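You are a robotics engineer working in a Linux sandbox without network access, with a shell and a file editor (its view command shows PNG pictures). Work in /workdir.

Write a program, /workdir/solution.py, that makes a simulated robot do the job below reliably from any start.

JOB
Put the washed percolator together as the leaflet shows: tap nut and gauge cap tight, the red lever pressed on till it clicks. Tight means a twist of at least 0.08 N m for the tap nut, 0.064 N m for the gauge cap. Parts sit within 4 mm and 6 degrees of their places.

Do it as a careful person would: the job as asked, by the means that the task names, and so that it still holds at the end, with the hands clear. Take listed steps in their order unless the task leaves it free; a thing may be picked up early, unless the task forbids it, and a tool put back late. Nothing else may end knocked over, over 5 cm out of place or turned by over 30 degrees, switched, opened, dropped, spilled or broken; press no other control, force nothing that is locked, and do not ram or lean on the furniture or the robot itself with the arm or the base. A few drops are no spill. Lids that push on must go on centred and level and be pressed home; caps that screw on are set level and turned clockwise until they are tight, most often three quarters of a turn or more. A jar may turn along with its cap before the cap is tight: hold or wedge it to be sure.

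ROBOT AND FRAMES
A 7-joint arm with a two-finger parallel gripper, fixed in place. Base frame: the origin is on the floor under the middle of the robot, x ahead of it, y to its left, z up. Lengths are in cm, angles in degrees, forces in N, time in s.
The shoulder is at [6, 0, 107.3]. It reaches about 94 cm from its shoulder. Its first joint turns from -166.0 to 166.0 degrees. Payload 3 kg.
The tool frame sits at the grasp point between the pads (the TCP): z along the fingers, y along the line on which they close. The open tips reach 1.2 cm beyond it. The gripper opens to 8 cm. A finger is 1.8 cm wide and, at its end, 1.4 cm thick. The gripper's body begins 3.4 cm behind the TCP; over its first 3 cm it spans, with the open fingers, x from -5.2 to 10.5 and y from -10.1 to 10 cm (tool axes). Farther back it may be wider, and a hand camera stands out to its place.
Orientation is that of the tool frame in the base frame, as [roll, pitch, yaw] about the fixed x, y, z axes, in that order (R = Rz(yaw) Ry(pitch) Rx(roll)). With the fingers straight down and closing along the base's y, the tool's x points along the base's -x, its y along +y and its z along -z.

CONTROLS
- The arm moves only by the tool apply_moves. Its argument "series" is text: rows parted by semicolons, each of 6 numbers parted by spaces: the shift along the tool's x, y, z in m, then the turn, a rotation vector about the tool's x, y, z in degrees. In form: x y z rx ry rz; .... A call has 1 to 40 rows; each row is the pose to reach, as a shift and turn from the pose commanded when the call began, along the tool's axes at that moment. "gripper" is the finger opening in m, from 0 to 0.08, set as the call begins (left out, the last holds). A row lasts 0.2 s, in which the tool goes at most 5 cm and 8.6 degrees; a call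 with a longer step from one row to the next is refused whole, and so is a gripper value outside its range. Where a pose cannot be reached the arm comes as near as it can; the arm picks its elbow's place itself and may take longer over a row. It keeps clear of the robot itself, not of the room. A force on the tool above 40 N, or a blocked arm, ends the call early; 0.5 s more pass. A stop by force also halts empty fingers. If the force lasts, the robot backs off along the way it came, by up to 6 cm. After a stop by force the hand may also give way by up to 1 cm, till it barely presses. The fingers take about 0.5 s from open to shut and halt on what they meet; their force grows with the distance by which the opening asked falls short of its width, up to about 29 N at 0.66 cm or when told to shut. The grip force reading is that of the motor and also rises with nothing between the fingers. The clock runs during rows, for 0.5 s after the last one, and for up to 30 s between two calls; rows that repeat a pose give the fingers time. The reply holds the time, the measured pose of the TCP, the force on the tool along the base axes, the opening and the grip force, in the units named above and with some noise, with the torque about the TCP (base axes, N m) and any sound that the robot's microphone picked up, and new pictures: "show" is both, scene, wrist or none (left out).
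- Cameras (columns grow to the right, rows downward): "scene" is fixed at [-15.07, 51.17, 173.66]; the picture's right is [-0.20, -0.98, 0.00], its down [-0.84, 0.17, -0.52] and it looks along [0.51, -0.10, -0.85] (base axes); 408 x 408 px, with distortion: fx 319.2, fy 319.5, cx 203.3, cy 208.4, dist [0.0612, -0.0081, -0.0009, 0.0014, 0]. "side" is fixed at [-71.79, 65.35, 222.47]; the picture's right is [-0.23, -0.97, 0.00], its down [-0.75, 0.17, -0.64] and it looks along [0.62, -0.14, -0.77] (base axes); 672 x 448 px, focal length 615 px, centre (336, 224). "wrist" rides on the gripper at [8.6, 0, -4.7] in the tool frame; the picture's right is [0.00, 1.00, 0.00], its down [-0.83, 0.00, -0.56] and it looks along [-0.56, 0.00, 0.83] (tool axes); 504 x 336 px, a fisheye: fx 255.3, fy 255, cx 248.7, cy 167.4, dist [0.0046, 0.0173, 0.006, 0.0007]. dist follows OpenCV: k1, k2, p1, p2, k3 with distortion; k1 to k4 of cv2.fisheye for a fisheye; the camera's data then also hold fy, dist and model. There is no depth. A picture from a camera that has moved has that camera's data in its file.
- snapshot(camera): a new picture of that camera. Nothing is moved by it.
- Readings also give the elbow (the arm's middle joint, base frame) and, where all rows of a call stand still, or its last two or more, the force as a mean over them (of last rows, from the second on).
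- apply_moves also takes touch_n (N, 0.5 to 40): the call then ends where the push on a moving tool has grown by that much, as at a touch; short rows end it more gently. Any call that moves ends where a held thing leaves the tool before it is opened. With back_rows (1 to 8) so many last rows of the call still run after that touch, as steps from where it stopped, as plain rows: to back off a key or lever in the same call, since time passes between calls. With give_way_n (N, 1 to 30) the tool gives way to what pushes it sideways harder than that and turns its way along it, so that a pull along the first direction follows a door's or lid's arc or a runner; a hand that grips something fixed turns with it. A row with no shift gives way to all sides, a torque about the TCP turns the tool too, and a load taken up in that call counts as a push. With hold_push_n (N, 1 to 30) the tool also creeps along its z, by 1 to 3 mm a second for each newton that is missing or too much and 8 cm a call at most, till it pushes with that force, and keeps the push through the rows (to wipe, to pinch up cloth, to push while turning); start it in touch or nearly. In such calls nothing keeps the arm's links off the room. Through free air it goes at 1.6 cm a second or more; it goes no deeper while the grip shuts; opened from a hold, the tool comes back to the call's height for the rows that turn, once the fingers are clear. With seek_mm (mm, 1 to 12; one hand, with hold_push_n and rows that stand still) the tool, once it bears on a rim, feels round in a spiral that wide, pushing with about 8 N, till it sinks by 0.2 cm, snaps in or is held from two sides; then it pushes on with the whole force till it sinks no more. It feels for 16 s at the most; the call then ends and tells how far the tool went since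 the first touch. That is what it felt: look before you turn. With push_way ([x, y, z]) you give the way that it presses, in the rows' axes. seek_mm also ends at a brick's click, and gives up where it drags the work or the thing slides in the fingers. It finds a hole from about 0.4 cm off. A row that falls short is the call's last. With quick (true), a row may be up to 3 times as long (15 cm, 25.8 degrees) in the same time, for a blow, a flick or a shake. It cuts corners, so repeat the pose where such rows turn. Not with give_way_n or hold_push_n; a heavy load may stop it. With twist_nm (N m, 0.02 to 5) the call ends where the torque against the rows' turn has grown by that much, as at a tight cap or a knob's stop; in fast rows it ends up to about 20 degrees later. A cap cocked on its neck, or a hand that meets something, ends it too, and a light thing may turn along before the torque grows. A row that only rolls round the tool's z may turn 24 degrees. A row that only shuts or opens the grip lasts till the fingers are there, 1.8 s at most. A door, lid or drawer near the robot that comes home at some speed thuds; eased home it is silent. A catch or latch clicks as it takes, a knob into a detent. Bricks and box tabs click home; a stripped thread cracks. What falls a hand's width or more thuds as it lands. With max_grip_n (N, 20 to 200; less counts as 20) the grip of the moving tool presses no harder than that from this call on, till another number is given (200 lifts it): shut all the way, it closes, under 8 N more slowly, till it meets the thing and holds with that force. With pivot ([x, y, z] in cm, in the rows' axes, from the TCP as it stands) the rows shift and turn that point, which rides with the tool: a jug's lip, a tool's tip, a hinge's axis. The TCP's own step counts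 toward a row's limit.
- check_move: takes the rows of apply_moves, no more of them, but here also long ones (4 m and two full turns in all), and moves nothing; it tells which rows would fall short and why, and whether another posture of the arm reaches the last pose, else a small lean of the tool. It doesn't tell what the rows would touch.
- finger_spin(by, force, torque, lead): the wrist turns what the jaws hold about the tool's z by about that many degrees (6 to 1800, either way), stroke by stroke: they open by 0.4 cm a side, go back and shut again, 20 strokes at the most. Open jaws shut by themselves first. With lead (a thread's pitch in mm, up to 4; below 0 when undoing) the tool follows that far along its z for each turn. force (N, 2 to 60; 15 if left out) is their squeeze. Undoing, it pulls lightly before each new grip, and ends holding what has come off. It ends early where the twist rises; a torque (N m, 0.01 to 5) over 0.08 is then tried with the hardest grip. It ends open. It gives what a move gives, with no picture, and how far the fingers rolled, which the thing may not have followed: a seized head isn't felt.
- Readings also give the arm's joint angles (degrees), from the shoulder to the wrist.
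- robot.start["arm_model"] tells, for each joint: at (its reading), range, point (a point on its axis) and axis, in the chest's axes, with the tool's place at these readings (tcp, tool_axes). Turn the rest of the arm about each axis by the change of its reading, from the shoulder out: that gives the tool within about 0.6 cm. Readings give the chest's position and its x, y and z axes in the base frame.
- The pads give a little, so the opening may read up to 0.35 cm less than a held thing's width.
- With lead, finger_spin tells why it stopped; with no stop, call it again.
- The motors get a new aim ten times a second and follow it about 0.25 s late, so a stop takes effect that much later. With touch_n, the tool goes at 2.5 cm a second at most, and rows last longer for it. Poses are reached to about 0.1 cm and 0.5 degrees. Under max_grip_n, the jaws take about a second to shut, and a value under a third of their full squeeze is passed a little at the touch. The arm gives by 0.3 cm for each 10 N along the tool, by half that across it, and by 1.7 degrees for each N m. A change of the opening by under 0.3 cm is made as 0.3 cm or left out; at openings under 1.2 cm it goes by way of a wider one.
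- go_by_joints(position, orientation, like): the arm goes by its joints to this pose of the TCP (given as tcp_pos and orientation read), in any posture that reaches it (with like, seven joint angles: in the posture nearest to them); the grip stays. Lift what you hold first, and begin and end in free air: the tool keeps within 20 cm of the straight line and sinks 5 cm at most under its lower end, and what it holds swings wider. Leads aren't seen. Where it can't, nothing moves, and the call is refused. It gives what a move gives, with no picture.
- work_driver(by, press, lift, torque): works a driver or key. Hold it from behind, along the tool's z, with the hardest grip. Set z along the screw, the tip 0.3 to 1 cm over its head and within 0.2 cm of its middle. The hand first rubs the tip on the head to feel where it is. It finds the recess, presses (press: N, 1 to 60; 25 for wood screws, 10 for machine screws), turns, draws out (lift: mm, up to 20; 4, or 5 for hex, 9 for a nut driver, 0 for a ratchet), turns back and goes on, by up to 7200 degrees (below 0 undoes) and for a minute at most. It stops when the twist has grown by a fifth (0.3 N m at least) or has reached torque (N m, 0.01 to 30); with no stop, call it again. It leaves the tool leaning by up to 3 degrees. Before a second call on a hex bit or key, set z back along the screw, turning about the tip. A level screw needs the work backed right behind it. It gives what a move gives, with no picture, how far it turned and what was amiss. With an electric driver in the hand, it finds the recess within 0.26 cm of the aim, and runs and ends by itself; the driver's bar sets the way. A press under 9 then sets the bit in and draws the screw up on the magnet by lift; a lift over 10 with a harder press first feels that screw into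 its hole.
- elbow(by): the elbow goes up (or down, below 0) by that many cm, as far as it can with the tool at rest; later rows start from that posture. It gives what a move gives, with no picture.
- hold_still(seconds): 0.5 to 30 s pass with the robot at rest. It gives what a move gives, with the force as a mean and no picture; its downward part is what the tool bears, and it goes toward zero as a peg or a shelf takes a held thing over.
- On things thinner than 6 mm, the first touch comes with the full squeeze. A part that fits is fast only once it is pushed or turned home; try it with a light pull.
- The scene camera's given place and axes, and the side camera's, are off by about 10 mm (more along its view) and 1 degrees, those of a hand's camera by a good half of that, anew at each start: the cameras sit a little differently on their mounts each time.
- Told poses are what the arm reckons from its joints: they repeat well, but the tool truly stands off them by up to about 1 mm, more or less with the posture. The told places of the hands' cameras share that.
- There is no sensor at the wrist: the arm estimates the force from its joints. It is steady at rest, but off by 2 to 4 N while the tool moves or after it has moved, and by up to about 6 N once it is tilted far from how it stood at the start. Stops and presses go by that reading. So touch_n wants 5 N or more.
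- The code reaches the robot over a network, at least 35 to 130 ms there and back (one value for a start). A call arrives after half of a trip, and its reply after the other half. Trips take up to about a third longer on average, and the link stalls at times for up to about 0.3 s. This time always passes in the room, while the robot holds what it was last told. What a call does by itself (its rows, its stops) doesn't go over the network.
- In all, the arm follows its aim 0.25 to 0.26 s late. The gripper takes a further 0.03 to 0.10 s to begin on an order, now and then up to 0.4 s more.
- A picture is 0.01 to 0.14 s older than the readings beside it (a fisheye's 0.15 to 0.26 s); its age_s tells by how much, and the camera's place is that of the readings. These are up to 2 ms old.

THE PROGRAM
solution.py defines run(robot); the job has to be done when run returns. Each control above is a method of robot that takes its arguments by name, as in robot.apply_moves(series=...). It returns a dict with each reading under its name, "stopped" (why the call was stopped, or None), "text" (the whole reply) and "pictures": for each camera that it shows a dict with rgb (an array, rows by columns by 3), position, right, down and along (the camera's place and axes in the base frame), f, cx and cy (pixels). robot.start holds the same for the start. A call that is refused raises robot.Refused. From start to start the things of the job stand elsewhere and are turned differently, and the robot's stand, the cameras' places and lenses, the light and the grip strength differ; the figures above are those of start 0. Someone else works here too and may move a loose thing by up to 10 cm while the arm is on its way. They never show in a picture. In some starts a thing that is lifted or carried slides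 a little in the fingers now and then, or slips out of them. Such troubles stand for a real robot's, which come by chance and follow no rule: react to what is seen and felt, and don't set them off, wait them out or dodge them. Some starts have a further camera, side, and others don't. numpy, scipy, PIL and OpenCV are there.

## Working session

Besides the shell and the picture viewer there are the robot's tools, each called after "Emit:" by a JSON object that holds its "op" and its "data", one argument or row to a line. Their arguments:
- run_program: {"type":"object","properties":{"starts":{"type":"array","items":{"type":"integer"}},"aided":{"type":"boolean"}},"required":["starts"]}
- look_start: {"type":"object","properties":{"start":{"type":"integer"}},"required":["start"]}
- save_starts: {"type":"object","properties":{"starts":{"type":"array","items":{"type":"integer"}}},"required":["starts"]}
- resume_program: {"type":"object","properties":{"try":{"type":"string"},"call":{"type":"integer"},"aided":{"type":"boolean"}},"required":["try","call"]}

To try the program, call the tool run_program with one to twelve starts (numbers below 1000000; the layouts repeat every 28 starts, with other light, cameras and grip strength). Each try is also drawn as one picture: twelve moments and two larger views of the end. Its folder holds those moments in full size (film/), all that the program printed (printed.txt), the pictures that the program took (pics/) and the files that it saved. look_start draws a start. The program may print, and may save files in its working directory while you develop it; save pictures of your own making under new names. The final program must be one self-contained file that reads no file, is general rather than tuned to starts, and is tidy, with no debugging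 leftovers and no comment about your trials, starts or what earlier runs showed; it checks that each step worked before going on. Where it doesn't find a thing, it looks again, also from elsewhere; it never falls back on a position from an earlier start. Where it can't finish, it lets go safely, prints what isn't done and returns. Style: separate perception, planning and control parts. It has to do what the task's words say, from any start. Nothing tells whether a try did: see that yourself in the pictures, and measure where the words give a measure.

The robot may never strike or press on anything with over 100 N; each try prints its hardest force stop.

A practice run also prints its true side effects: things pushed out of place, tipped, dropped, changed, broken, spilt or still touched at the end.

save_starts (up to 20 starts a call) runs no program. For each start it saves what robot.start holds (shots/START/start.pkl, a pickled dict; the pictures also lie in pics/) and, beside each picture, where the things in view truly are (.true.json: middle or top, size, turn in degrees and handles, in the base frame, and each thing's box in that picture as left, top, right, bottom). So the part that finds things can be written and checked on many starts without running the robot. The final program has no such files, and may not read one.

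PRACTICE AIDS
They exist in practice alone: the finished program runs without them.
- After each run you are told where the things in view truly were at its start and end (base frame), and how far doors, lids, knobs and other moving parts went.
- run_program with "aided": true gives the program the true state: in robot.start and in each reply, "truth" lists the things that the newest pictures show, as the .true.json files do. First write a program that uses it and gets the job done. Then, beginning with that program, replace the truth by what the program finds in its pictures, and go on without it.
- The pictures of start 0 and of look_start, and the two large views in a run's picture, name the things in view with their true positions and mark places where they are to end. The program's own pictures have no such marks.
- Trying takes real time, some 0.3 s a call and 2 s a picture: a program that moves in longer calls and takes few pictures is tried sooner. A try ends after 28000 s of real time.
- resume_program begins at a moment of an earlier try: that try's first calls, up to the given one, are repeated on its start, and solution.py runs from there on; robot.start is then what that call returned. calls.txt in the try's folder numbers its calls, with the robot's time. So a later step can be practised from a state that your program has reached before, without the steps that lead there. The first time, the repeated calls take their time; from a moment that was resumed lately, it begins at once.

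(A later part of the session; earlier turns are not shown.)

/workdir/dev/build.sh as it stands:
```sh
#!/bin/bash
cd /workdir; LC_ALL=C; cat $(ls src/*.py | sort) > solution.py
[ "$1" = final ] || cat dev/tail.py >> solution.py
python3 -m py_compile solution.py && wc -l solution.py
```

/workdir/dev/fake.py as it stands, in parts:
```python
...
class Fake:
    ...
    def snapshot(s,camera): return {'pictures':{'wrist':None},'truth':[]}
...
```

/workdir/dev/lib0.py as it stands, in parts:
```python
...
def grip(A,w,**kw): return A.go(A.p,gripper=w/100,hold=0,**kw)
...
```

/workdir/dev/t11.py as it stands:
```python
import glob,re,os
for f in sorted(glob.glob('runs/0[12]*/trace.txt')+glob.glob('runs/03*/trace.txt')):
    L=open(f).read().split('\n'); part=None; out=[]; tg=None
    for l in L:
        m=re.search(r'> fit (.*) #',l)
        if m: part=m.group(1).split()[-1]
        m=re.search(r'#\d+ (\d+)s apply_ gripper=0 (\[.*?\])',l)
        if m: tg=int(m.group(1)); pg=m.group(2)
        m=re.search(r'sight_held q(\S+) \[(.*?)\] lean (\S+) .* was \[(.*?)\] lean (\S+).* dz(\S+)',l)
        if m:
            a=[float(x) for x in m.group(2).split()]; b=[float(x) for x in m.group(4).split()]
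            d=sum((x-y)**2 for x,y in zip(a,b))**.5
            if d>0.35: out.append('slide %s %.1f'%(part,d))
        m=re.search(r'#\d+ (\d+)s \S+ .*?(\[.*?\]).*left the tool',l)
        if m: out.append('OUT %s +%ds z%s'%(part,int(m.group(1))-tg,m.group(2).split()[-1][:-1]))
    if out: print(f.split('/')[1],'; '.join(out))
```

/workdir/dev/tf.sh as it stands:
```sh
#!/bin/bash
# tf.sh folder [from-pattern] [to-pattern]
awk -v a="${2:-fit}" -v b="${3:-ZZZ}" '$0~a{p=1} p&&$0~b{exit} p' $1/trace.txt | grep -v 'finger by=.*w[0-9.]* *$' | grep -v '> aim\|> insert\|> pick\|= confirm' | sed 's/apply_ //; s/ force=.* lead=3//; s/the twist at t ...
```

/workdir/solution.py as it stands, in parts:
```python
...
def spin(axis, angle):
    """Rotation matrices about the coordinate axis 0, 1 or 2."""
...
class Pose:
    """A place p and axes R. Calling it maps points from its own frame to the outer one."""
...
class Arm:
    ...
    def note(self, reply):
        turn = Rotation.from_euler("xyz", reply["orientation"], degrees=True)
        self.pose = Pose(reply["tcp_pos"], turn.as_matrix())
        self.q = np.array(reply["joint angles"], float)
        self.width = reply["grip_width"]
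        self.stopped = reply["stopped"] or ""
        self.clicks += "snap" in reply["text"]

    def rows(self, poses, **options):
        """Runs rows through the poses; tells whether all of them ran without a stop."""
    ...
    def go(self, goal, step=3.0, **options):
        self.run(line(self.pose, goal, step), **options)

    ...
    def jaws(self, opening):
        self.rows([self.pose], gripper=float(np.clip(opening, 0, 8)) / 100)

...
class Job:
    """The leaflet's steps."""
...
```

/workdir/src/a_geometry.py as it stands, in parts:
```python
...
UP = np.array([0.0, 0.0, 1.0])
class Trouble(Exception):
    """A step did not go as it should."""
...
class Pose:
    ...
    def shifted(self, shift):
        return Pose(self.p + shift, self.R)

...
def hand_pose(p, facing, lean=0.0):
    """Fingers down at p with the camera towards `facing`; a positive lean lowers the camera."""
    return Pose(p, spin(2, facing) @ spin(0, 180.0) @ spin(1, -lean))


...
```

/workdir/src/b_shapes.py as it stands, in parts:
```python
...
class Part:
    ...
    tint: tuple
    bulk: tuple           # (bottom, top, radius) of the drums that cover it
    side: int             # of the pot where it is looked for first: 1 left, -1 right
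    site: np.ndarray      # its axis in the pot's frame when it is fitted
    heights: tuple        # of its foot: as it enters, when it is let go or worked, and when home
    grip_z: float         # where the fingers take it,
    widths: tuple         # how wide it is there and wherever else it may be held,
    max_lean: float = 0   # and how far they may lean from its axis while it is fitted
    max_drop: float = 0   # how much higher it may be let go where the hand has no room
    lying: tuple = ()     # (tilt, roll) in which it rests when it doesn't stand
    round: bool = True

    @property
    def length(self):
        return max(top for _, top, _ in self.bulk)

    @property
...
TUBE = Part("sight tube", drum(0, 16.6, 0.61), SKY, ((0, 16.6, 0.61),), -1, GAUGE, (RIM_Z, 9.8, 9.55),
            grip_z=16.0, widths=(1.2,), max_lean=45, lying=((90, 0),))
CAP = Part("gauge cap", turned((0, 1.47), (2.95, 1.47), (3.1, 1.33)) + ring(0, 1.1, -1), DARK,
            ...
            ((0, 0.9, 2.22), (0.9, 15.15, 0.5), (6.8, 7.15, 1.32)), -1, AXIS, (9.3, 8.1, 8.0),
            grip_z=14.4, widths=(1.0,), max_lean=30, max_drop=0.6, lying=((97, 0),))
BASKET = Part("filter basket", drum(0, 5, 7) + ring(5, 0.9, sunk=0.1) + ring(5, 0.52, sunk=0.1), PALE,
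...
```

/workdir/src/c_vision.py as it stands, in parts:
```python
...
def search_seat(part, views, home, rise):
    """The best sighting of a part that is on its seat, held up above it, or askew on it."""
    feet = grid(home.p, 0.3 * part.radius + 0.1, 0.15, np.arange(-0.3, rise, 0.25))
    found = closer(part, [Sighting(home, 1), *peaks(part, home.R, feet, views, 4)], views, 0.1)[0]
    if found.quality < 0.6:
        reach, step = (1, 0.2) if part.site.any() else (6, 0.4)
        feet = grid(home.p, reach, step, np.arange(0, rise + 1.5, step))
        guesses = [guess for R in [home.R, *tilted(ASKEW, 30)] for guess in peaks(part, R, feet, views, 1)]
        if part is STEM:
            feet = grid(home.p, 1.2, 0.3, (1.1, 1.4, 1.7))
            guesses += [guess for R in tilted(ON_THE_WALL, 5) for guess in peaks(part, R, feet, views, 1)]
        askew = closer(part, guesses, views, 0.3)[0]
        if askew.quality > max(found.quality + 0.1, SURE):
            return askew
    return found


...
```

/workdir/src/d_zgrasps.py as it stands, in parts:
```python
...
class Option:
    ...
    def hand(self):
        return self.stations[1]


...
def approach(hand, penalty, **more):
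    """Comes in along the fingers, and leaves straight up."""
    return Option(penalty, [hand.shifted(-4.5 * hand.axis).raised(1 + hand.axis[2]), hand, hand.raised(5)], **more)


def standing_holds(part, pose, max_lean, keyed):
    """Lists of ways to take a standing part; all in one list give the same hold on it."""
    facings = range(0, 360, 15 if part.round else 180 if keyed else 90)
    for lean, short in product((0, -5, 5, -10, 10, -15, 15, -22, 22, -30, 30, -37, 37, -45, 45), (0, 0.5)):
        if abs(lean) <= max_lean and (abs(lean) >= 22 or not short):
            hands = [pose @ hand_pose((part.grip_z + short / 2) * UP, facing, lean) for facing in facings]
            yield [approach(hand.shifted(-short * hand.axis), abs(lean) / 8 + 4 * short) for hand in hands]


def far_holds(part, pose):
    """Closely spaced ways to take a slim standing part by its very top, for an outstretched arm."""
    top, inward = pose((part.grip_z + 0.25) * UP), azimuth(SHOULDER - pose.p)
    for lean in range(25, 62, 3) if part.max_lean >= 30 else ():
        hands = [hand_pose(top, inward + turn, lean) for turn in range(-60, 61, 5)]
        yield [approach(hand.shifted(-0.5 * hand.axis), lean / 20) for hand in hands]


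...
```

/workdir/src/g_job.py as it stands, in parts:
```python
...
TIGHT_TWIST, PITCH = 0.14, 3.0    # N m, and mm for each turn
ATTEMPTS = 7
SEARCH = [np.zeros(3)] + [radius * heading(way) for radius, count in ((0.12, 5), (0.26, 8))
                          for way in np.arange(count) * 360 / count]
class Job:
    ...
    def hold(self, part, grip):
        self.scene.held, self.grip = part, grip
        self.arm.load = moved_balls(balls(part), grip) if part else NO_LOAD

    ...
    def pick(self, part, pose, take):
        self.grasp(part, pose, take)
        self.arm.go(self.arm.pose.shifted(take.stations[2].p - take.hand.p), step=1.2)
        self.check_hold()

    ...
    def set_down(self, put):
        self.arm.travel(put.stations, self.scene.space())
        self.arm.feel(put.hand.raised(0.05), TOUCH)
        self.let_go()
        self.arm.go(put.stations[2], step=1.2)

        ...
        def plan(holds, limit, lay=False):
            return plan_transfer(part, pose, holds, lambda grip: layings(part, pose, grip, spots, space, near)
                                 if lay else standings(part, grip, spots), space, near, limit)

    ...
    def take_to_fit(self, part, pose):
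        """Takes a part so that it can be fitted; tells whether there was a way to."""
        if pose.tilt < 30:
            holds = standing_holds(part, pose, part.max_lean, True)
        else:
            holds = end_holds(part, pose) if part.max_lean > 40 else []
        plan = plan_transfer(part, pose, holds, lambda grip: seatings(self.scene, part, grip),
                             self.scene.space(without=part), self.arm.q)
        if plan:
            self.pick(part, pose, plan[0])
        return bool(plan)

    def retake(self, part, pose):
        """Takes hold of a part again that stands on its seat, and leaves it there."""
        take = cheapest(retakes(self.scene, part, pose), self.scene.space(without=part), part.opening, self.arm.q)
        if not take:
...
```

```bash
cd /workdir; cp -r src dev/src_bak_1; python3 - <<'EOF'
p='src/d_zgrasps.py'; s=open(p).read()
old=s[s.index('def standing_holds'):s.index('def far_holds')]
new='''def standing_holds(part, pose, max_lean, keyed):
    """Lists of ways to take a standing part, the deeper the better; all in one list give the same hold."""
    facings = range(0, 360, 15 if part.round else 180 if keyed else 90)
    for lean in (0, -5, 5, -10, 10, -15, 15, -22, 22, -30, 30, -37, 37, -45, 45):
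        depths = np.arange(0, part.shank + 0.1, 0.6) if abs(lean) <= max_lean else ()
        for depth in depths:
            hands = [pose @ hand_pose((part.grip_z - depth) * UP, facing, lean) for facing in facings]
            yield [approach(hand, abs(lean) / 8 + 2.5 * (part.shank - depth)) for hand in hands]
        if 22 <= abs(lean) <= max_lean:
            hands = [pose @ hand_pose((part.grip_z + 0.25) * UP, facing, lean) for facing in facings]
            yield [approach(hand.shifted(-0.5 * hand.axis), abs(lean) / 8 + 2.5 * part.shank + 2) for hand in hands]


'''
s=s.replace(old,new); open(p,'w').write(s)
p='src/b_shapes.py'; s=open(p).read()
s=s.replace('''    max_drop: float = 0 ''','''    shank: float = 0      # how much deeper they may take it
    max_drop: float = 0 ''')
s=s.replace("grip_z=14.4, widths=(1.0,), max_lean=30, max_drop=0.6,","grip_z=14.4, widths=(1.0,), max_lean=30, shank=1.2, max_drop=0.6,")
open(p,'w').write(s)
p='src/c_vision.py'; s=open(p).read()
s=s.replace("else (6, 0.4)","else (max(6, 9.8 - part.radius), 0.4)")
open(p,'w').write(s)
EOF
dev/build.sh; cat dev/q1.py
```

```text
1855 solution.py
exec(open('/workdir/dev/v0.py').read())
near=np.array([16,-20,0,130,0,60,15.])
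for s in map(int,sys.argv[1:]):
    t0=time.time(); d=truth(s); sc=Scene(); sc.pot=true_pot(s); out=[]
    for p in PARTS:
        t=d[p.name]; sc.poses[p]=Pose(at_height(t['centre'],t['foot_top_z'][0] if t['tilt']<20 else 74.8),spin(2,t['yaw']))
    for p in PARTS:
        S=sc.space(p); P=sc.poses[p]
        r=plan_transfer(p,P,standing_holds(p,P,p.max_lean,True),lambda g:seatings(sc,p,g),S,near); tag=''
        if not r:
            spots=[sc.pot([14,-31+k,.8]) for k in (0,5,-5)]; tag='*'
            r=plan_transfer(p,P,standing_holds(p,P,45,False),lambda g:standings(p,g,spots),S,near)
        if r:
            lean=(r[0].hand.inverse()@P).R[2,0]; lean=np.degrees(np.arcsin(r[0].hand.R[2,0]))
            drop=(r[1].hand@r[0].hand.inverse()@P).p[2]-74-p.heights[1]
            out.append('%s%s %.0f/%.0f%s%s'%(tag,p.name.split()[1][:3],r[0].penalty,r[1].penalty,' L%d'%round(-lean) if abs(lean)>1 else '',' d%.1f'%drop if drop>.1 else ''))
        else: out.append(p.name+' NONE')
        sc.poses[p]=Pose(sc.seat(p,p.heights[2]),sc.pot.R); sc.fitted.append(p)
    print(s,' | '.join(out),'%.0fs'%(time.time()-t0),flush=True)
```

Emit:
{"op": "run_program", "data": {
  "starts": [8,12,18,26,47,0],
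  "aided": true
}}

```text
start 8: the program ran to its end; ended at 1021 s after 381 calls; force stops 0; side effects: none; picture: runs/033_start8/film.png
truly, at the start (base frame, cm): percolator middle [48.7, 31.2, 86.3], turned -44.0 degrees; tap plunger middle [15.1, 58.5, 77.2], turned 74.0 degrees; sight tube middle [59.0, 9.1, 83.1], turned -47.0 degrees; pump stem middle [89.9, 24.4, 81.6], turned 8.0 degrees; filter basket middle [74.0, 19.1, 77.3], turned -47.0 degrees; spreader plate middle [70.2, 0.8, 75.8], turned -47.0 degrees; percolator lid middle [32.0, 58.0, 77.4], turned -53.0 degrees; tap nut middle [15.7, 49.2, 75.7], turned 11.0 degrees; tap lever middle [12.4, 54.4, 75.7], turned -9.0 degrees; gauge cap middle [24.9, 40.7, 76.3], turned -53.0 degrees
truly, at the end (base frame, cm): percolator middle [48.6, 31.0, 86.3], turned -45.0 degrees; tap plunger middle [39.3, 21.7, 85.8], turned 91.0 degrees; sight tube middle [51.7, 20.7, 91.9], turned -30.0 degrees; pump stem middle [51.6, 34.2, 89.6], turned 23.0 degrees; filter basket middle [51.6, 34.2, 91.7], turned 14.0 degrees; spreader plate middle [51.6, 34.2, 95.2], turned -2.0 degrees; percolator lid middle [51.5, 34.2, 100.4], turned -83.0 degrees; tap nut middle [39.4, 21.7, 86.1], turned 51.0 degrees; tap lever middle [39.3, 21.7, 89.4], turned 135.0 degrees; gauge cap middle [51.7, 20.6, 99.2], turned -80.0 degrees
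The percolator is put together.

start 12: the program ran to its end; ended at 970 s after 377 calls; force stops 0; side effects: none; picture: runs/033_start12/film.png
truly, at the start (base frame, cm): percolator middle [48.0, 37.4, 86.3], turned -45.0 degrees; tap plunger middle [4.9, 56.9, 77.3], turned -178.0 degrees; sight tube middle [59.4, 10.6, 83.1], turned -35.0 degrees; pump stem middle [82.2, 19.9, 82.4], turned 55.0 degrees; filter basket middle [72.0, 23.6, 77.3], turned -35.0 degrees; spreader plate middle [72.1, 4.9, 75.8], turned -35.0 degrees; percolator lid middle [25.4, 64.3, 77.4], turned -36.0 degrees; tap nut middle [14.1, 51.8, 75.7], turned 53.0 degrees; tap lever middle [11.7, 56.8, 75.8], turned -98.0 degrees; gauge cap middle [23.7, 45.6, 76.3], turned -36.0 degrees
truly, at the end (base frame, cm): percolator middle [48.0, 37.3, 86.3], turned -45.0 degrees; tap plunger middle [38.7, 28.0, 85.8], turned -149.0 degrees; sight tube middle [51.1, 26.9, 91.9], turned 25.0 degrees; pump stem middle [51.1, 40.5, 89.6], turned 115.0 degrees; filter basket middle [51.1, 40.5, 91.7], turned 29.0 degrees; spreader plate middle [51.0, 40.5, 95.2], turned 9.0 degrees; percolator lid middle [51.0, 40.4, 100.4], turned 24.0 degrees; tap nut middle [38.7, 28.1, 86.1], turned 137.0 degrees; tap lever middle [38.7, 28.0, 89.4], turned 135.0 degrees; gauge cap middle [51.0, 26.9, 99.2], turned -66.0 degrees
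spreader plate: a part slipped out of the fingers
The percolator is put together.

start 18: the program ran to its end; ended at 939 s after 367 calls; force stops 0; side effects: none; picture: runs/033_start18/film.png
truly, at the start (base frame, cm): percolator middle [51.6, 48.0, 86.3], turned -45.0 degrees; tap plunger middle [14.0, 59.4, 76.4], turned -32.0 degrees; sight tube middle [60.8, 25.5, 83.1], turned -41.0 degrees; pump stem middle [87.5, 29.4, 82.4], turned -41.0 degrees; filter basket middle [74.8, 36.9, 77.3], turned -41.0 degrees; spreader plate middle [72.8, 18.4, 75.8], turned -41.0 degrees; percolator lid middle [31.7, 73.3, 77.4], turned -46.0 degrees; tap nut middle [19.5, 64.7, 75.7], turned -126.0 degrees; tap lever middle [26.5, 46.4, 75.0], turned -40.0 degrees; gauge cap middle [26.9, 55.2, 76.3], turned -46.0 degrees
truly, at the end (base frame, cm): percolator middle [51.5, 47.7, 86.3], turned -45.0 degrees; tap plunger middle [42.1, 38.4, 85.8], turned -2.0 degrees; sight tube middle [54.4, 37.3, 91.9], turned 1.0 degrees; pump stem middle [54.5, 50.7, 89.6], turned -99.0 degrees; filter basket middle [54.6, 50.6, 91.7], turned 4.0 degrees; spreader plate middle [54.5, 50.6, 95.2], turned 19.0 degrees; percolator lid middle [54.5, 50.8, 100.4], turned 13.0 degrees; tap nut middle [42.1, 38.4, 86.1], turned -29.0 degrees; tap lever middle [42.1, 38.4, 89.4], turned -46.0 degrees; gauge cap middle [54.5, 37.2, 99.2], turned -90.0 degrees
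The percolator is put together.

start 26: the program ran to its end; ended at 1029 s after 394 calls; force stops 0; side effects: none; picture: runs/033_start26/film.png
truly, at the start (base frame, cm): percolator middle [48.0, 44.5, 86.3], turned -45.0 degrees; tap plunger middle [16.4, 54.4, 77.2], turned 142.0 degrees; sight tube middle [54.6, 21.2, 83.1], turned -48.0 degrees; pump stem middle [81.7, 35.0, 81.6], turned -48.0 degrees; filter basket middle [69.8, 30.9, 77.3], turned -48.0 degrees; spreader plate middle [65.6, 12.7, 75.8], turned -48.0 degrees; percolator lid middle [29.6, 68.8, 77.4], turned -48.0 degrees; tap nut middle [19.1, 58.3, 75.7], turned -47.0 degrees; tap lever middle [18.8, 46.9, 75.0], turned 150.0 degrees; gauge cap middle [24.2, 50.9, 76.3], turned -48.0 degrees
truly, at the end (base frame, cm): percolator middle [48.0, 43.7, 86.3], turned -46.0 degrees; tap plunger middle [38.6, 34.5, 85.8], turned 175.0 degrees; sight tube middle [50.9, 33.2, 91.9], turned 12.0 degrees; pump stem middle [51.2, 46.7, 89.6], turned -78.0 degrees; filter basket middle [51.1, 46.8, 91.7], turned -4.0 degrees; spreader plate middle [51.1, 46.7, 95.2], turned -1.0 degrees; percolator lid middle [51.1, 46.7, 100.4], turned 27.0 degrees; tap nut middle [38.6, 34.6, 86.1], turned -23.0 degrees; tap lever middle [38.6, 34.5, 89.4], turned 136.0 degrees; gauge cap middle [50.9, 33.2, 99.2], turned -76.0 degrees
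sight tube: there is no way to its seat
sight tube: there is no way to its seat
The percolator is put together.

start 47: the program ran to its end; ended at 1080 s after 414 calls; force stops 0; side effects: none; picture: runs/033_start47/film.png
truly, at the start (base frame, cm): percolator middle [70.5, -7.5, 86.3], turned -90.0 degrees; tap plunger middle [55.1, 41.2, 75.0], turned -20.0 degrees; sight tube middle [62.8, -30.9, 83.1], turned -98.0 degrees; pump stem middle [83.6, -48.8, 82.4], turned -118.0 degrees; filter basket middle [80.0, -36.3, 77.3], turned -98.0 degrees; spreader plate middle [63.4, -44.8, 75.8], turned -98.0 degrees; percolator lid middle [75.3, 26.1, 77.5], turned 67.0 degrees; tap nut middle [55.8, 28.6, 75.7], turned 7.0 degrees; tap lever middle [50.5, 13.6, 74.9], turned -153.0 degrees; gauge cap middle [58.5, 22.0, 76.3], turned 44.0 degrees; blue parts tray middle [69.0, 22.5, 74.5], turned -90.0 degrees
truly, at the end (base frame, cm): percolator middle [70.4, -7.5, 86.3], turned -90.0 degrees; tap plunger middle [57.2, -7.5, 85.8], turned -40.0 degrees; sight tube middle [65.2, -17.0, 91.9], turned -68.0 degrees; pump stem middle [74.7, -7.5, 89.6], turned -43.0 degrees; filter basket middle [74.6, -7.5, 91.7], turned -42.0 degrees; spreader plate middle [74.7, -7.5, 95.2], turned -53.0 degrees; percolator lid middle [74.7, -7.4, 100.4], turned 144.0 degrees; tap nut middle [57.2, -7.5, 86.1], turned 93.0 degrees; tap lever middle [57.2, -7.5, 89.4], turned -89.0 degrees; gauge cap middle [65.2, -17.0, 99.2], turned 11.0 degrees
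The percolator is put together.

start 0: the program ran to its end; ended at 939 s after 363 calls; force stops 0; side effects: none; picture: runs/033_start0/film.png
truly, at the start (base frame, cm): percolator middle [48.0, 37.4, 86.3], turned -45.0 degrees; tap plunger middle [5.5, 53.4, 77.2], turned -120.0 degrees; sight tube middle [55.0, 12.6, 83.1], turned -44.0 degrees; pump stem middle [88.4, 32.8, 81.6], turned 115.0 degrees; filter basket middle [69.5, 23.3, 77.3], turned -44.0 degrees; spreader plate middle [66.6, 4.9, 75.8], turned -44.0 degrees; percolator lid middle [26.9, 60.1, 77.4], turned -40.0 degrees; tap nut middle [12.2, 52.9, 75.7], turned -81.0 degrees; tap lever middle [20.3, 47.2, 75.8], turned 4.0 degrees; gauge cap middle [23.3, 44.1, 76.3], turned -27.0 degrees
truly, at the end (base frame, cm): percolator middle [48.0, 37.3, 86.3], turned -45.0 degrees; tap plunger middle [38.7, 28.0, 85.8], turned -106.0 degrees; sight tube middle [51.0, 26.9, 91.9], turned 2.0 degrees; pump stem middle [51.0, 40.3, 89.6], turned 115.0 degrees; filter basket middle [51.0, 40.4, 91.7], turned 7.0 degrees; spreader plate middle [50.9, 40.4, 95.2], turned 16.0 degrees; percolator lid middle [50.9, 40.4, 100.4], turned -55.0 degrees; tap nut middle [38.6, 28.0, 86.1], turned 4.0 degrees; tap lever middle [38.7, 28.0, 89.4], turned -45.0 degrees; gauge cap middle [51.0, 26.9, 99.2], turned -56.0 degrees
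The percolator is put together.
```

```bash
cd /workdir; python3 dev/t11.py | grep 033; for s in 8 12 18 26 47 0; do echo == $s; dev/tf.sh runs/033_start$s 'fit pump' 'fit filter' | grep 'plan_\|held\|seat'; done; dev/tf.sh runs/033_start26 'fit sight' 'fit pump'
```

```text
033_start12 slide lever 1.5; OUT plate +2s z7.60
033_start18 slide stem 1.9
033_start26 slide plate 0.5
== 8
= plan_transfer 5.6 [-19.83 34.13 13.91] t157.9 y150 2.4 [0.00 0.00 22.50] t158.0 y165
= sight_held q0.74 [-5.17 0.07 12.79] lean 22.0 side -0.1 was [-5.10 0.00 12.74] lean 21.8 side 0.0 dz0.01 t0/0
= sight_held q0.81 [-5.20 0.05 12.78] lean 22.1 side 0.1 was [-5.17 0.07 12.79] lean 22.0 side -0.1 dz-0.04 t0/0
= search_seat pump stem 2v q0.74 [-0.08 0.04 8.02] t0.2 y0 truth [-0.1 0.1] z8.0 t0
== 12
= plan_transfer 0.3 [-7.73 36.45 14.04] t179.9 y110 1.1 [0.00 -0.00 21.30] t180.0 y163
= sight_held q0.74 [-0.05 -0.03 13.11] lean 0.1 side 0.2 was [-0.05 0.00 13.17] lean 0.2 side 0.0 dz0.01 t0/0
= sight_held q0.76 [-0.03 -0.04 13.14] lean 0.1 side 0.2 was [-0.05 -0.03 13.11] lean 0.1 side 0.2 dz0.03 t0/0
= search_seat pump stem 2v q0.70 [-0.12 -0.01 7.96] t0.4 y-0 truth [-0.1 -0.0] z8.0 t0
== 18
= plan_transfer 5.3 [-8.36 38.34 14.67] t158.0 y135 2.3 [0.00 -0.00 22.50] t158.0 y135
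= sight_held q0.63 [-5.76 -0.04 14.74] lean 21.4 side 0.2 was [-5.14 -0.00 12.93] lean 21.8 side 0.0 dz0.24 t0/0
= sight_held q0.70 [-5.78 0.03 14.88] lean 21.4 side -0.0 was [-5.76 -0.04 14.74] lean 21.4 side 0.2 dz0.11 t0/0
= search_seat pump stem 2v q0.74 [-0.01 0.04 7.92] t0.2 y-0 truth [0.1 0.0] z8.0 t0
== 26
= plan_transfer 2.3 [-13.54 29.81 13.22] t169.8 y151 2.2 [-0.00 -0.00 21.90] t170.0 y135
= sight_held q0.72 [-2.34 0.08 12.95] lean 10.2 side -0.1 was [-2.26 -0.00 13.01] lean 9.8 side 0.0 dz0.18 t0/0
= sight_held q0.68 [-2.36 0.01 12.99] lean 10.2 side 0.2 was [-2.34 0.08 12.95] lean 10.2 side -0.1 dz0.19 t0/0
= search_seat pump stem 2v q0.75 [-0.09 0.04 8.04] t0.2 y0 truth [-0.1 0.1] z8.0 t0
== 47
= plan_transfer none
= plan_transfer 6.3 [-8.75 41.25 13.99] t134.6 y150 0.7 [14.02 -24.01 14.00] t135.0 y-150
= sight_held q0.60 [9.32 0.08 9.32] lean -45.0 side -0.3 was [9.36 0.00 9.39] lean -44.9 side 0.0 dz0.02 t0/0
= plan_transfer 0.3 [13.95 -24.11 14.02] t179.7 y86 1.1 [0.00 0.00 21.30] t180.0 y-142
= sight_held q0.64 [0.07 0.05 13.19] lean -0.4 side -0.1 was [0.07 0.00 13.18] lean -0.4 side 0.0 dz0.00 t0/0
= sight_held q0.71 [0.04 0.07 13.21] lean -0.3 side -0.1 was [0.07 0.05 13.19] lean -0.4 side -0.1 dz-0.02 t0/0
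= search_seat pump stem 2v q0.73 [-0.03 0.12 8.00] t0.3 y0 truth [-0.0 0.2] z8.0 t0
== 0
= plan_transfer 8.8 [-21.03 31.89 14.40] t150.1 y165 2.3 [0.00 -0.00 23.10] t150.0 y150
= sight_held q0.72 [-7.19 0.05 12.48] lean 30.3 side 0.0 was [-7.11 0.00 12.52] lean 29.9 side 0.0 dz0.03 t0/0
= sight_held q0.81 [-7.17 -0.02 12.47] lean 30.2 side 0.2 was [-7.19 0.05 12.48] lean 30.3 side 0.0 dz0.05 t0/0
= search_seat pump stem 2v q0.76 [0.03 0.02 8.06] t0.2 y0 truth [0.1 0.1] z8.0 t0
> fit sight tube #188
= search sight tube 2v q0.80 [16.16 21.07 0.71] t0.1 y135 truth [16.1 21.1] z0.8 t0
= plan_transfer 0.3 [16.14 21.04 16.71] t179.9 y53 1.1 [9.55 9.55 25.80] t180.0 y-91
#193 507s g=0.024 [16.00 20.56 23.58] F [-0 0 -2] w2.36 
#199 517s t=8 [16.19 21.17 16.68] F [-1 -0 -0] w2.36 
#200 518s g=0 [16.20 21.16 16.69] F [-1 -0 -0] w1.14 
= sight_held q0.76 [0.13 0.05 15.86] lean -0.3 side -0.1 was [0.13 0.00 15.97] lean -0.3 side 0.0 dz-0.00 t0/0
!! aim there is no way to its seat
!! attempt there is no way to its seat
> recover  #202
!! aim there is no way to its seat
!! attempt there is no way to its seat
> recover  #203
#206 530s t=8 [16.20 21.10 16.71] F [-1 -2 -1] w1.14 
#207 531s g=0.0234 [16.20 21.08 16.64] F [-0 0 0] w2.34 
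= calibrate 8 views q0.76 [51.06 47.51 74.12] t0.0 y-135
= calibrate 
= search sight tube 2v q0.78 [16.19 20.96 0.77] t0.1 y135 truth [16.2 20.9] z0.8 t0
= plan_transfer 0.3 [16.17 20.95 16.77] t179.9 y25 1.2 [9.55 9.55 25.80] t180.0 y-32
#230 579s g=0.024 [15.97 20.40 23.22] F [-2 2 1] w2.34 
#234 588s t=8 [16.17 21.08 16.81] F [1 -1 -1] w2.34 
#235 588s g=0 [16.17 21.08 16.81] F [1 -1 -1] w1.12 
= sight_held q0.77 [0.00 -0.05 16.01] lean 0.1 side 0.2 was [0.00 -0.00 16.04] lean 0.1 side 0.0 dz0.12 t0/0
= sight_held q0.84 [0.01 0.00 15.99] lean 0.0 side 0.2 was [0.00 -0.05 16.01] lean 0.1 side 0.2 dz0.12 t0/0
= seat_shift [-0.00 0.07 -0.00]
#241 607s t=8 [9.56 9.58 26.86] F [-1 -0 -0] w1.12 
#242 609s t=8 [9.54 9.60 25.78] F [0 -1 -1] w1.12 
#243 610s g=0.0232 [9.55 9.60 25.79] F [0 -1 -1] w2.32 
= follow_pot [0.02 -0.02 0.00] t0.0 y0
= search_seat sight tube 2v q0.69 [9.56 9.64 9.55] t0.5 y-0 truth [9.6 9.5] z9.6 t0
> fit gauge cap #248
= search gauge cap 2v q0.85 [16.45 -21.48 0.90] t0.2 y135 truth [16.5 -21.5] z0.8 t0
= plan_transfer 0.3 [16.45 -21.47 3.50] t180.0 y-27 0.2 [9.55 9.55 26.80] t180.0 y-27
#253 633s g=0.042 [16.41 -21.81 9.82] F [-2 1 -0] w4.22 
#259 644s t=8 [16.39 -21.44 3.43] F [0 -0 1] w4.22 
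#260 645s g=0 [16.39 -21.43 3.43] F [-1 -1 1] w2.88 
= sight_held q0.74 [-0.01 0.02 2.44] lean -0.2 side 0.0 was [-0.00 -0.00 2.52] lean -0.2 side 0.0 dz0.30 t0/0
= sight_held q0.78 [-0.02 0.01 2.47] lean -0.2 side -0.0 was [-0.01 0.02 2.44] lean -0.2 side 0.0 dz0.26 t0/0
= seat_shift [-0.05 -0.08 0.00]
#269 661s t=8 [9.60 9.57 26.78] F [-1 -1 2] w2.88 
> screw gauge cap #269
#270 663s t=8 [9.60 9.57 26.78] F [1 1 -0] w2.88 TOUCH
#283 772s finger by=120 [9.79 9.93 26.05] F [0 0 1] w4.52 TWIST fingers rolled: 2.0
#285 794s finger by=120 [9.80 9.97 26.05] F [-0 0 -1] w4.52 TWIST fingers rolled: 2.0
= follow_pot [0.49 0.59 0.00] t0.0 y-1
= search_seat gauge cap 2v q0.64 [9.64 9.48 23.74] t0.7 y1 truth [9.6 9.5] z23.6 t0
```

```bash
cd /workdir; python3 - <<'EOF'
p='src/b_shapes.py'; s=open(p).read()
s=s.replace("grip_z=16.0, widths=(1.2,), max_lean=45, lying","grip_z=16.0, widths=(1.2,), max_lean=45, max_drop=0.6, lying")
open(p,'w').write(s)
p='src/g_job.py'; s=open(p).read()
old='''        if plan:
            self.pick(part, pose, plan[0])
        return bool(plan)
'''
new='''        if plan:
            self.pick(part, pose, plan[0])
            if self.grip(part.length * UP)[2] > FINGER_TIP - LEAST_HOLD:
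                self.set_down(self.source)
                raise Trouble("it slid to the finger tips")
        return bool(plan)
'''
assert old in s
s=s.replace(old,new)
s=s.replace('''ATTEMPTS = 7
''','''FINGER_TIP, LEAST_HOLD = 1.2, 0.8    # how far the pads reach past the TCP, and how much of that must grip
ATTEMPTS = 7
''')
open(p,'w').write(s)
EOF
grep -n 'TWIST' runs/033_start0/trace.txt runs/033_start26/trace.txt | cut -c1-200; grep -n 'twist at' runs/033_start0/trace.txt runs/033_start26/trace.txt | cut -c1-200; grep -n -A12 'screw tap nut' runs/033_start0/trace.txt | cut -c1-150 | head -20
```

```text
runs/033_start0/trace.txt:61:    #106 317s finger by=44 force=22 torque=0.14 lead=3 [17.40 0.10 12.77] F [0 1 -1] w6.32 the twist at the wrist rose to the torque asked for fingers rolled: 1.0
runs/033_start0/trace.txt:62:    #108 331s finger by=44 force=22 torque=0.14 lead=3 [17.42 0.00 12.78] F [3 -0 -1] w6.34 the twist at the wrist rose to the torque asked for fingers rolled: 1.0
runs/033_start0/trace.txt:153:    #247 680s finger by=120 force=22 torque=0.14 lead=3 [9.56 9.58 26.08] F [2 0 -1] w4.59 the twist at the wrist rose to the torque asked for fingers rolled: 1.0
runs/033_start0/trace.txt:154:    #249 703s finger by=120 force=22 torque=0.14 lead=3 [9.63 9.56 26.16] F [-0 -0 -0] w4.59 the twist at the wrist rose to the torque asked for fingers rolled: 2.0
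runs/033_start26/trace.txt:61:    #108 336s finger by=44 force=22 torque=0.14 lead=3 [17.35 -0.01 13.15] F [-1 -0 -1] w6.16 the twist at the wrist rose to the torque asked for fingers rolled: 1.0
runs/033_start26/trace.txt:62:    #110 349s finger by=44 force=22 torque=0.14 lead=3 [17.38 0.02 13.16] F [-1 0 0] w6.32 the twist at the wrist rose to the torque asked for fingers rolled: 2.0
runs/033_start26/trace.txt:171:    #283 772s finger by=120 force=22 torque=0.14 lead=3 [9.79 9.93 26.05] F [0 0 1] w4.52 the twist at the wrist rose to the torque asked for fingers rolled: 2.0
runs/033_start26/trace.txt:172:    #285 794s finger by=120 force=22 torque=0.14 lead=3 [9.80 9.97 26.05] F [-0 0 -1] w4.52 the twist at the wrist rose to the torque asked for fingers rolled: 2.0
44:   > screw tap nut #73
45-    #74 173s finger by=44 force=22 torque=0.14 lead=3 [17.51 0.04 13.36] F [1 1 -0] w6.34 
46-    #76 182s finger by=44 force=22 torque=0.14 lead=3 [17.48 0.14 13.31] F [0 1 -1] w6.34 
47-    #78 190s finger by=44 force=22 torque=0.14 lead=3 [17.32 0.07 13.26] F [2 1 -1] w6.35 
48-    #80 199s finger by=44 force=22 torque=0.14 lead=3 [17.49 0.09 13.28] F [0 0 -1] w6.32 
49-    #82 208s finger by=44 force=22 torque=0.14 lead=3 [17.52 0.04 13.19] F [2 -0 -0] w6.35 
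50-    #84 216s finger by=44 force=22 torque=0.14 lead=3 [17.40 0.14 13.15] F [0 1 -1] w6.21 
51-    #86 225s finger by=44 force=22 torque=0.14 lead=3 [17.44 0.13 13.18] F [-0 0 1] w6.34 
52-    #88 233s finger by=44 force=22 torque=0.14 lead=3 [17.44 0.15 13.03] F [-1 1 -2] w6.19 
53-    #90 242s finger by=44 force=22 torque=0.14 lead=3 [17.45 0.09 13.06] F [0 -0 -1] w6.34 
54-    #92 250s finger by=44 force=22 torque=0.14 lead=3 [17.40 0.20 13.09] F [2 1 -1] w6.19 
55-    #94 258s finger by=44 force=22 torque=0.14 lead=3 [17.41 0.14 12.99] F [2 0 -0] w6.32 
56-    #96 267s finger by=44 force=22 torque=0.14 lead=3 [17.44 0.11 12.93] F [2 -0 -1] w6.21 
```

```bash
cd /workdir; cat > dev/probe_tq.py <<'EOF'

def _asm(s):
    arm=s.arm; R=s.robot
    def rep(tag):
        r=R.hold_still(seconds=0.6); p=R.snapshot(camera='wrist'); t={x['name']:x for x in p['truth']}
        print(tag,'hand yaw %.1f'%r['orientation'][2],'Tz %.3f'%r['ft_torque'][2],'w %.2f'%r['grip_width'],[(n[:7],t[n]['yaw']) for n in (NAME,'percolator') if n in t])
    rep('open')
    base=arm.pose
    arm.jaws(0); rep('shut')
    for k in (1,2,4,6,9,12):
        arm.rows([Pose(base.p,base.R@spin(2,k))]); rep('cw %d'%k)
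    arm.jaws(6)
Job.assemble=_asm
EOF
dev/build.sh; cat dev/probe_tq.py >> solution.py; echo 'NAME="tap nut"' >> solution.py; grep -n '^10[7-9] \|^110 \|^2[45][089] ' runs/033_start0/calls.txt | cut -c1-120; head -3 runs/033_start0/calls.txt
```

```text
1859 solution.py
107:107 318.3 s apply_moves
108:108 331.1 s finger_spin
109:109 332.5 s apply_moves
110:110 334.3 s apply_moves
240:240 611.5 s apply_moves
248:248 683.7 s apply_moves
249:249 703.2 s finger_spin
250:250 707.2 s apply_moves
258:258 725.3 s apply_moves
259:259 725.4 s snapshot
1 1.0 s apply_moves
2 2.8 s apply_moves
3 2.8 s snapshot
```

Emit:
{"op": "resume_program", "data": {
  "try": "033_start0",
  "call": 109,
  "aided": true
}}

```text
start 0: the program ran to its end; ended at 351 s after 24 calls; force stops 0; side effects: none; picture: runs/034_start0/film.png
truly, at the start (base frame, cm): percolator middle [48.0, 37.4, 86.3], turned -45.0 degrees; tap plunger middle [5.5, 53.4, 77.2], turned -120.0 degrees; sight tube middle [55.0, 12.6, 83.1], turned -44.0 degrees; pump stem middle [88.4, 32.8, 81.6], turned 115.0 degrees; filter basket middle [69.5, 23.3, 77.3], turned -44.0 degrees; spreader plate middle [66.6, 4.9, 75.8], turned -44.0 degrees; percolator lid middle [26.9, 60.1, 77.4], turned -40.0 degrees; tap nut middle [12.2, 52.9, 75.7], turned -81.0 degrees; tap lever middle [20.3, 47.2, 75.8], turned 4.0 degrees; gauge cap middle [23.3, 44.1, 76.3], turned -27.0 degrees
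truly, at the end (base frame, cm): percolator middle [48.0, 37.4, 86.3], turned -45.0 degrees; tap plunger middle [38.7, 28.1, 85.9], turned -106.0 degrees; sight tube middle [55.0, 12.6, 83.1], turned -44.0 degrees; pump stem middle [88.4, 32.8, 81.6], turned 115.0 degrees; filter basket middle [69.5, 23.3, 77.3], turned -44.0 degrees; spreader plate middle [66.6, 4.9, 75.8], turned -44.0 degrees; percolator lid middle [26.9, 60.1, 77.4], turned -40.0 degrees; tap nut middle [38.7, 28.1, 86.1], turned 1.0 degrees; tap lever middle [20.3, 47.2, 75.8], turned 4.0 degrees; gauge cap middle [23.3, 44.1, 76.3], turned -27.0 degrees; blue parts tray middle [23.8, 56.5, 74.5], turned -40.0 degrees; teal parts tray middle [68.0, 13.9, 75.9], turned -44.0 degrees
open hand yaw -112.7 Tz 0.260 w 6.34 [('tap nut', 4.0), ('percola', -45.0)]
shut hand yaw -112.7 Tz 0.290 w 4.14 [('tap nut', 4.0), ('percola', -45.0)]
cw 1 hand yaw -113.1 Tz 0.400 w 4.14 [('tap nut', 3.0), ('percola', -45.0)]
cw 2 hand yaw -114.9 Tz 0.440 w 4.14 [('tap nut', 1.0), ('percola', -45.0)]
cw 4 hand yaw -116.2 Tz 0.490 w 4.14 [('tap nut', 1.0), ('percola', -45.0)]
cw 6 hand yaw -118.9 Tz 0.510 w 4.12 [('tap nut', 1.0), ('percola', -45.0)]
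cw 9 hand yaw -121.9 Tz 0.500 w 4.12 [('tap nut', 1.0), ('percola', -45.0)]
cw 12 hand yaw -124.4 Tz 0.500 w 4.10 [('tap nut', 1.0), ('percola', -45.0)]
The percolator is put together.
```

```bash
cd /workdir; cat > dev/probe_tq.py <<'EOF'

def _asm(s):
    arm=s.arm; R=s.robot
    def rep(tag):
        r=R.hold_still(seconds=0.6); p=R.snapshot(camera='wrist'); t={x['name']:x for x in p['truth']}
        print(tag,'yaw %.1f'%r['orientation'][2],'Tz %.2f'%r['ft_torque'][2],'w %.2f'%r['grip_width'],[t[n]['yaw'] for n in (NAME,'percolator') if n in t])
    base=arm.pose
    for k in (2,5,8):
        arm.rows([Pose(base.p,base.R@spin(2,k))]); rep('free cw %d'%k)
    arm.jaws(0); rep('shut')
    for k in (8.6,9.2,9.8,10.4,11,12,14,18):
        arm.rows([Pose(base.p,base.R@spin(2,k))]); rep('cw %.1f'%k)
    arm.jaws(6)
Job.assemble=_asm
EOF
dev/build.sh; cat dev/probe_tq.py >> solution.py; echo 'NAME="gauge cap"' >> solution.py
```

```text
1859 solution.py
```

Emit:
{"op": "resume_program", "data": {
  "try": "033_start0",
  "call": 250,
  "aided": true
}}

```text
start 0: the program ran to its end; ended at 755 s after 37 calls; force stops 0; side effects: none; picture: runs/035_start0/film.png
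truly, at the start (base frame, cm): percolator middle [48.0, 37.4, 86.3], turned -45.0 degrees; tap plunger middle [5.5, 53.4, 77.2], turned -120.0 degrees; sight tube middle [55.0, 12.6, 83.1], turned -44.0 degrees; pump stem middle [88.4, 32.8, 81.6], turned 115.0 degrees; filter basket middle [69.5, 23.3, 77.3], turned -44.0 degrees; spreader plate middle [66.6, 4.9, 75.8], turned -44.0 degrees; percolator lid middle [26.9, 60.1, 77.4], turned -40.0 degrees; tap nut middle [12.2, 52.9, 75.7], turned -81.0 degrees; tap lever middle [20.3, 47.2, 75.8], turned 4.0 degrees; gauge cap middle [23.3, 44.1, 76.3], turned -27.0 degrees
truly, at the end (base frame, cm): percolator middle [47.8, 37.0, 86.3], turned -45.0 degrees; sight tube middle [50.8, 26.5, 91.9], turned 0.0 degrees; pump stem middle [88.4, 32.8, 81.6], turned 115.0 degrees; filter basket middle [69.5, 23.3, 77.3], turned -44.0 degrees; spreader plate middle [66.6, 4.9, 75.8], turned -44.0 degrees; percolator lid middle [26.9, 60.1, 77.4], turned -40.0 degrees; tap nut middle [38.5, 27.7, 86.1], turned 3.0 degrees; tap lever middle [14.1, 49.9, 75.8], turned 117.0 degrees; gauge cap middle [50.9, 26.6, 99.2], turned -75.0 degrees; teal parts tray middle [68.0, 13.9, 75.9], turned -44.0 degrees
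free cw 2 yaw 105.1 Tz 0.08 w 4.59 [-72.0, -45.0]
free cw 5 yaw 101.9 Tz 0.16 w 4.59 [-72.0, -45.0]
free cw 8 yaw 99.0 Tz 0.14 w 4.59 [-72.0, -45.0]
shut yaw 98.9 Tz 0.07 w 2.92 [-72.0, -45.0]
cw 8.6 yaw 98.3 Tz 0.08 w 2.90 [-72.0, -45.0]
cw 9.2 yaw 97.6 Tz 0.13 w 2.90 [-73.0, -45.0]
cw 9.8 yaw 97.2 Tz 0.19 w 2.90 [-73.0, -45.0]
cw 10.4 yaw 96.2 Tz 0.20 w 2.90 [-74.0, -45.0]
cw 11.0 yaw 95.8 Tz 0.10 w 2.90 [-74.0, -44.0]
cw 12.0 yaw 94.9 Tz 0.14 w 2.90 [-74.0, -44.0]
cw 14.0 yaw 93.2 Tz 0.13 w 2.90 [-75.0, -45.0]
cw 18.0 yaw 88.9 Tz 0.43 w 2.86 [-76.0, -46.0]
The percolator is put together.
```

```bash
cd /workdir; cat > dev/probe_tq.py <<'EOF'

def _asm(s):
    arm=s.arm; R=s.robot; base=arm.pose
    def spin_(by,tq):
        r=R.finger_spin(by=by,force=22,torque=tq,lead=3); arm.note(r)
        arm.go(base)
        t={x['name']:x for x in R.snapshot(camera='wrist')['truth']}
        print(tq,[t[n]['yaw'] for n in (NAME,'percolator') if n in t],re.findall('rolled: [-0-9.]*',r['text']),(r['stopped'] or '')[:60],re.findall('heard.*',r['text']))
        return r['stopped']
    for k in range(8):
        if spin_(STK,0.03): break
    for tq in (0.05,0.07,0.1,0.14,0.14,0.18,0.22,0.3,0.4): spin_(STK,tq)
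Job.assemble=_asm
EOF
dev/build.sh; cat dev/probe_tq.py >> solution.py; echo 'NAME,STK="tap nut",44' >> solution.py; grep -c crack runs/03[45]*/trace.txt;  sed -n 56,62p runs/033_start0/trace.txt | cut -c1-100; sed -n 146,154p runs/033_start0/trace.txt | cut -c1-100
```

```text
1859 solution.py
runs/034_start0/trace.txt:0
runs/035_start0/trace.txt:0
    #96 267s finger by=44 force=22 torque=0.14 lead=3 [17.44 0.11 12.93] F [2 -0 -1] w6.21 
    #98 275s finger by=44 force=22 torque=0.14 lead=3 [17.44 0.17 12.93] F [0 0 -2] w6.32 
    #100 284s finger by=44 force=22 torque=0.14 lead=3 [17.39 0.15 12.86] F [1 2 0] w6.34 
    #102 293s finger by=44 force=22 torque=0.14 lead=3 [17.44 0.18 12.85] F [1 1 -1] w6.32 
    #104 301s finger by=44 force=22 torque=0.14 lead=3 [17.42 0.16 12.81] F [-0 0 -1] w6.34 
    #106 317s finger by=44 force=22 torque=0.14 lead=3 [17.40 0.10 12.77] F [0 1 -1] w6.32 the twist
    #108 331s finger by=44 force=22 torque=0.14 lead=3 [17.42 0.00 12.78] F [3 -0 -1] w6.34 the twis
    #234 564s apply_ touch_n=8 [9.61 9.58 26.72] F [-0 2 1] w2.93 TOUCH
    #235 579s finger by=120 force=22 torque=0.14 lead=3 [9.57 9.54 26.66] F [0 -0 -0] w4.55 
    #237 595s finger by=120 force=22 torque=0.14 lead=3 [9.57 9.54 26.49] F [1 -1 -0] w4.54 
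    #239 610s finger by=120 force=22 torque=0.14 lead=3 [9.67 9.58 26.44] F [0 2 -0] w4.55 
    #241 626s finger by=120 force=22 torque=0.14 lead=3 [9.65 9.58 26.27] F [0 -1 1] w4.55 
    #243 642s finger by=120 force=22 torque=0.14 lead=3 [9.63 9.55 26.17] F [2 -0 0] w4.54 
    #245 659s finger by=120 force=22 torque=0.14 lead=3 [9.66 9.66 26.16] F [1 2 1] w4.55 
    #247 680s finger by=120 force=22 torque=0.14 lead=3 [9.56 9.58 26.08] F [2 0 -1] w4.59 the twist
    #249 703s finger by=120 force=22 torque=0.14 lead=3 [9.63 9.56 26.16] F [-0 -0 -0] w4.59 the twi
```

Emit:
{"op": "resume_program", "data": {
  "try": "033_start0",
  "call": 103,
  "aided": true
}}

```text
start 0: the program ran to its end; ended at 430 s after 30 calls; force stops 0; side effects: none; picture: runs/036_start0/film.png
truly, at the start (base frame, cm): percolator middle [48.0, 37.4, 86.3], turned -45.0 degrees; tap plunger middle [5.5, 53.4, 77.2], turned -120.0 degrees; sight tube middle [55.0, 12.6, 83.1], turned -44.0 degrees; pump stem middle [88.4, 32.8, 81.6], turned 115.0 degrees; filter basket middle [69.5, 23.3, 77.3], turned -44.0 degrees; spreader plate middle [66.6, 4.9, 75.8], turned -44.0 degrees; percolator lid middle [26.9, 60.1, 77.4], turned -40.0 degrees; tap nut middle [12.2, 52.9, 75.7], turned -81.0 degrees; tap lever middle [20.3, 47.2, 75.8], turned 4.0 degrees; gauge cap middle [23.3, 44.1, 76.3], turned -27.0 degrees
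truly, at the end (base frame, cm): percolator middle [48.0, 37.4, 86.3], turned -45.0 degrees; tap plunger middle [38.7, 28.1, 85.9], turned -106.0 degrees; sight tube middle [55.0, 12.6, 83.1], turned -44.0 degrees; pump stem middle [88.4, 32.8, 81.6], turned 115.0 degrees; filter basket middle [69.5, 23.3, 77.3], turned -44.0 degrees; spreader plate middle [66.6, 4.9, 75.8], turned -44.0 degrees; percolator lid middle [26.9, 60.1, 77.4], turned -40.0 degrees; tap nut middle [38.7, 28.1, 86.1], turned 1.0 degrees; tap lever middle [20.3, 47.2, 75.8], turned 4.0 degrees; gauge cap middle [23.3, 44.1, 76.3], turned -27.0 degrees; blue parts tray middle [23.8, 56.5, 74.5], turned -40.0 degrees; teal parts tray middle [68.0, 13.9, 75.9], turned -44.0 degrees
0.03 [23.0, -45.0] ['rolled: 31.0'] the twist at the wrist rose to the torque asked for []
0.05 [20.0, -45.0] ['rolled: 2.0'] the twist at the wrist rose to the torque asked for []
0.07 [16.0, -45.0] ['rolled: 2.0'] the twist at the wrist rose to the torque asked for []
0.1 [8.0, -45.0] ['rolled: 1.0'] the twist at the wrist rose to the torque asked for []
0.14 [4.0, -45.0] ['rolled: 1.0'] the twist at the wrist rose to the torque asked for []
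0.14 [3.0, -45.0] ['rolled: 2.0'] the twist at the wrist rose to the torque asked for []
0.18 [2.0, -45.0] ['rolled: 2.0'] the twist at the wrist rose to the torque asked for []
0.22 [3.0, -45.0] ['rolled: 2.0'] the twist at the wrist rose to the torque asked for []
0.3 [5.0, -45.0] ['rolled: 7.0'] the twist at the wrist rose to the torque asked for []
0.4 [1.0, -45.0] ['rolled: 44.0']  []
The percolator is put together.
```

```bash
cd /workdir; dev/build.sh; cat dev/probe_tq.py >> solution.py; echo 'NAME,STK="gauge cap",100' >> solution.py
```

```text
1859 solution.py
```

Emit:
{"op": "resume_program", "data": {
  "try": "033_start0",
  "call": 244,
  "aided": true
}}

```text
start 0: the program ran to its end; ended at 871 s after 30 calls; force stops 0; side effects: none; picture: runs/037_start0/film.png
truly, at the start (base frame, cm): percolator middle [48.0, 37.4, 86.3], turned -45.0 degrees; tap plunger middle [5.5, 53.4, 77.2], turned -120.0 degrees; sight tube middle [55.0, 12.6, 83.1], turned -44.0 degrees; pump stem middle [88.4, 32.8, 81.6], turned 115.0 degrees; filter basket middle [69.5, 23.3, 77.3], turned -44.0 degrees; spreader plate middle [66.6, 4.9, 75.8], turned -44.0 degrees; percolator lid middle [26.9, 60.1, 77.4], turned -40.0 degrees; tap nut middle [12.2, 52.9, 75.7], turned -81.0 degrees; tap lever middle [20.3, 47.2, 75.8], turned 4.0 degrees; gauge cap middle [23.3, 44.1, 76.3], turned -27.0 degrees
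truly, at the end (base frame, cm): percolator middle [48.0, 37.2, 86.3], turned -45.0 degrees; sight tube middle [51.1, 26.8, 91.9], turned 2.0 degrees; pump stem middle [88.4, 32.8, 81.6], turned 115.0 degrees; filter basket middle [69.5, 23.3, 77.3], turned -44.0 degrees; spreader plate middle [66.6, 4.9, 75.8], turned -44.0 degrees; percolator lid middle [26.9, 60.1, 77.4], turned -40.0 degrees; tap nut middle [38.7, 27.9, 86.1], turned 4.0 degrees; tap lever middle [38.7, 27.9, 89.4], turned -45.0 degrees; gauge cap middle [51.1, 26.8, 99.2], turned -57.0 degrees; teal parts tray middle [68.0, 13.9, 75.9], turned -44.0 degrees
0.03 [-34.0, -45.0] ['rolled: 88.0'] the twist at the wrist rose to the torque asked for []
0.05 [-40.0, -45.0] ['rolled: 2.0'] the twist at the wrist rose to the torque asked for []
0.07 [-48.0, -45.0] ['rolled: 2.0'] the twist at the wrist rose to the torque asked for []
0.1 [-53.0, -45.0] ['rolled: 2.0'] the twist at the wrist rose to the torque asked for []
0.14 [-55.0, -45.0] ['rolled: 2.0'] the twist at the wrist rose to the torque asked for []
0.14 [-55.0, -45.0] ['rolled: 2.0'] the twist at the wrist rose to the torque asked for []
0.18 [-55.0, -45.0] ['rolled: 2.0'] the twist at the wrist rose to the torque asked for []
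0.22 [-56.0, -45.0] ['rolled: 2.0'] the twist at the wrist rose to the torque asked for []
0.3 [-53.0, -45.0] ['rolled: 22.0'] the twist at the wrist rose to the torque asked for []
0.4 [-57.0, -45.0] ['rolled: 100.0']  []
The percolator is put together.
```

```bash
cd /workdir; dev/build.sh
```

```text
1859 solution.py
```

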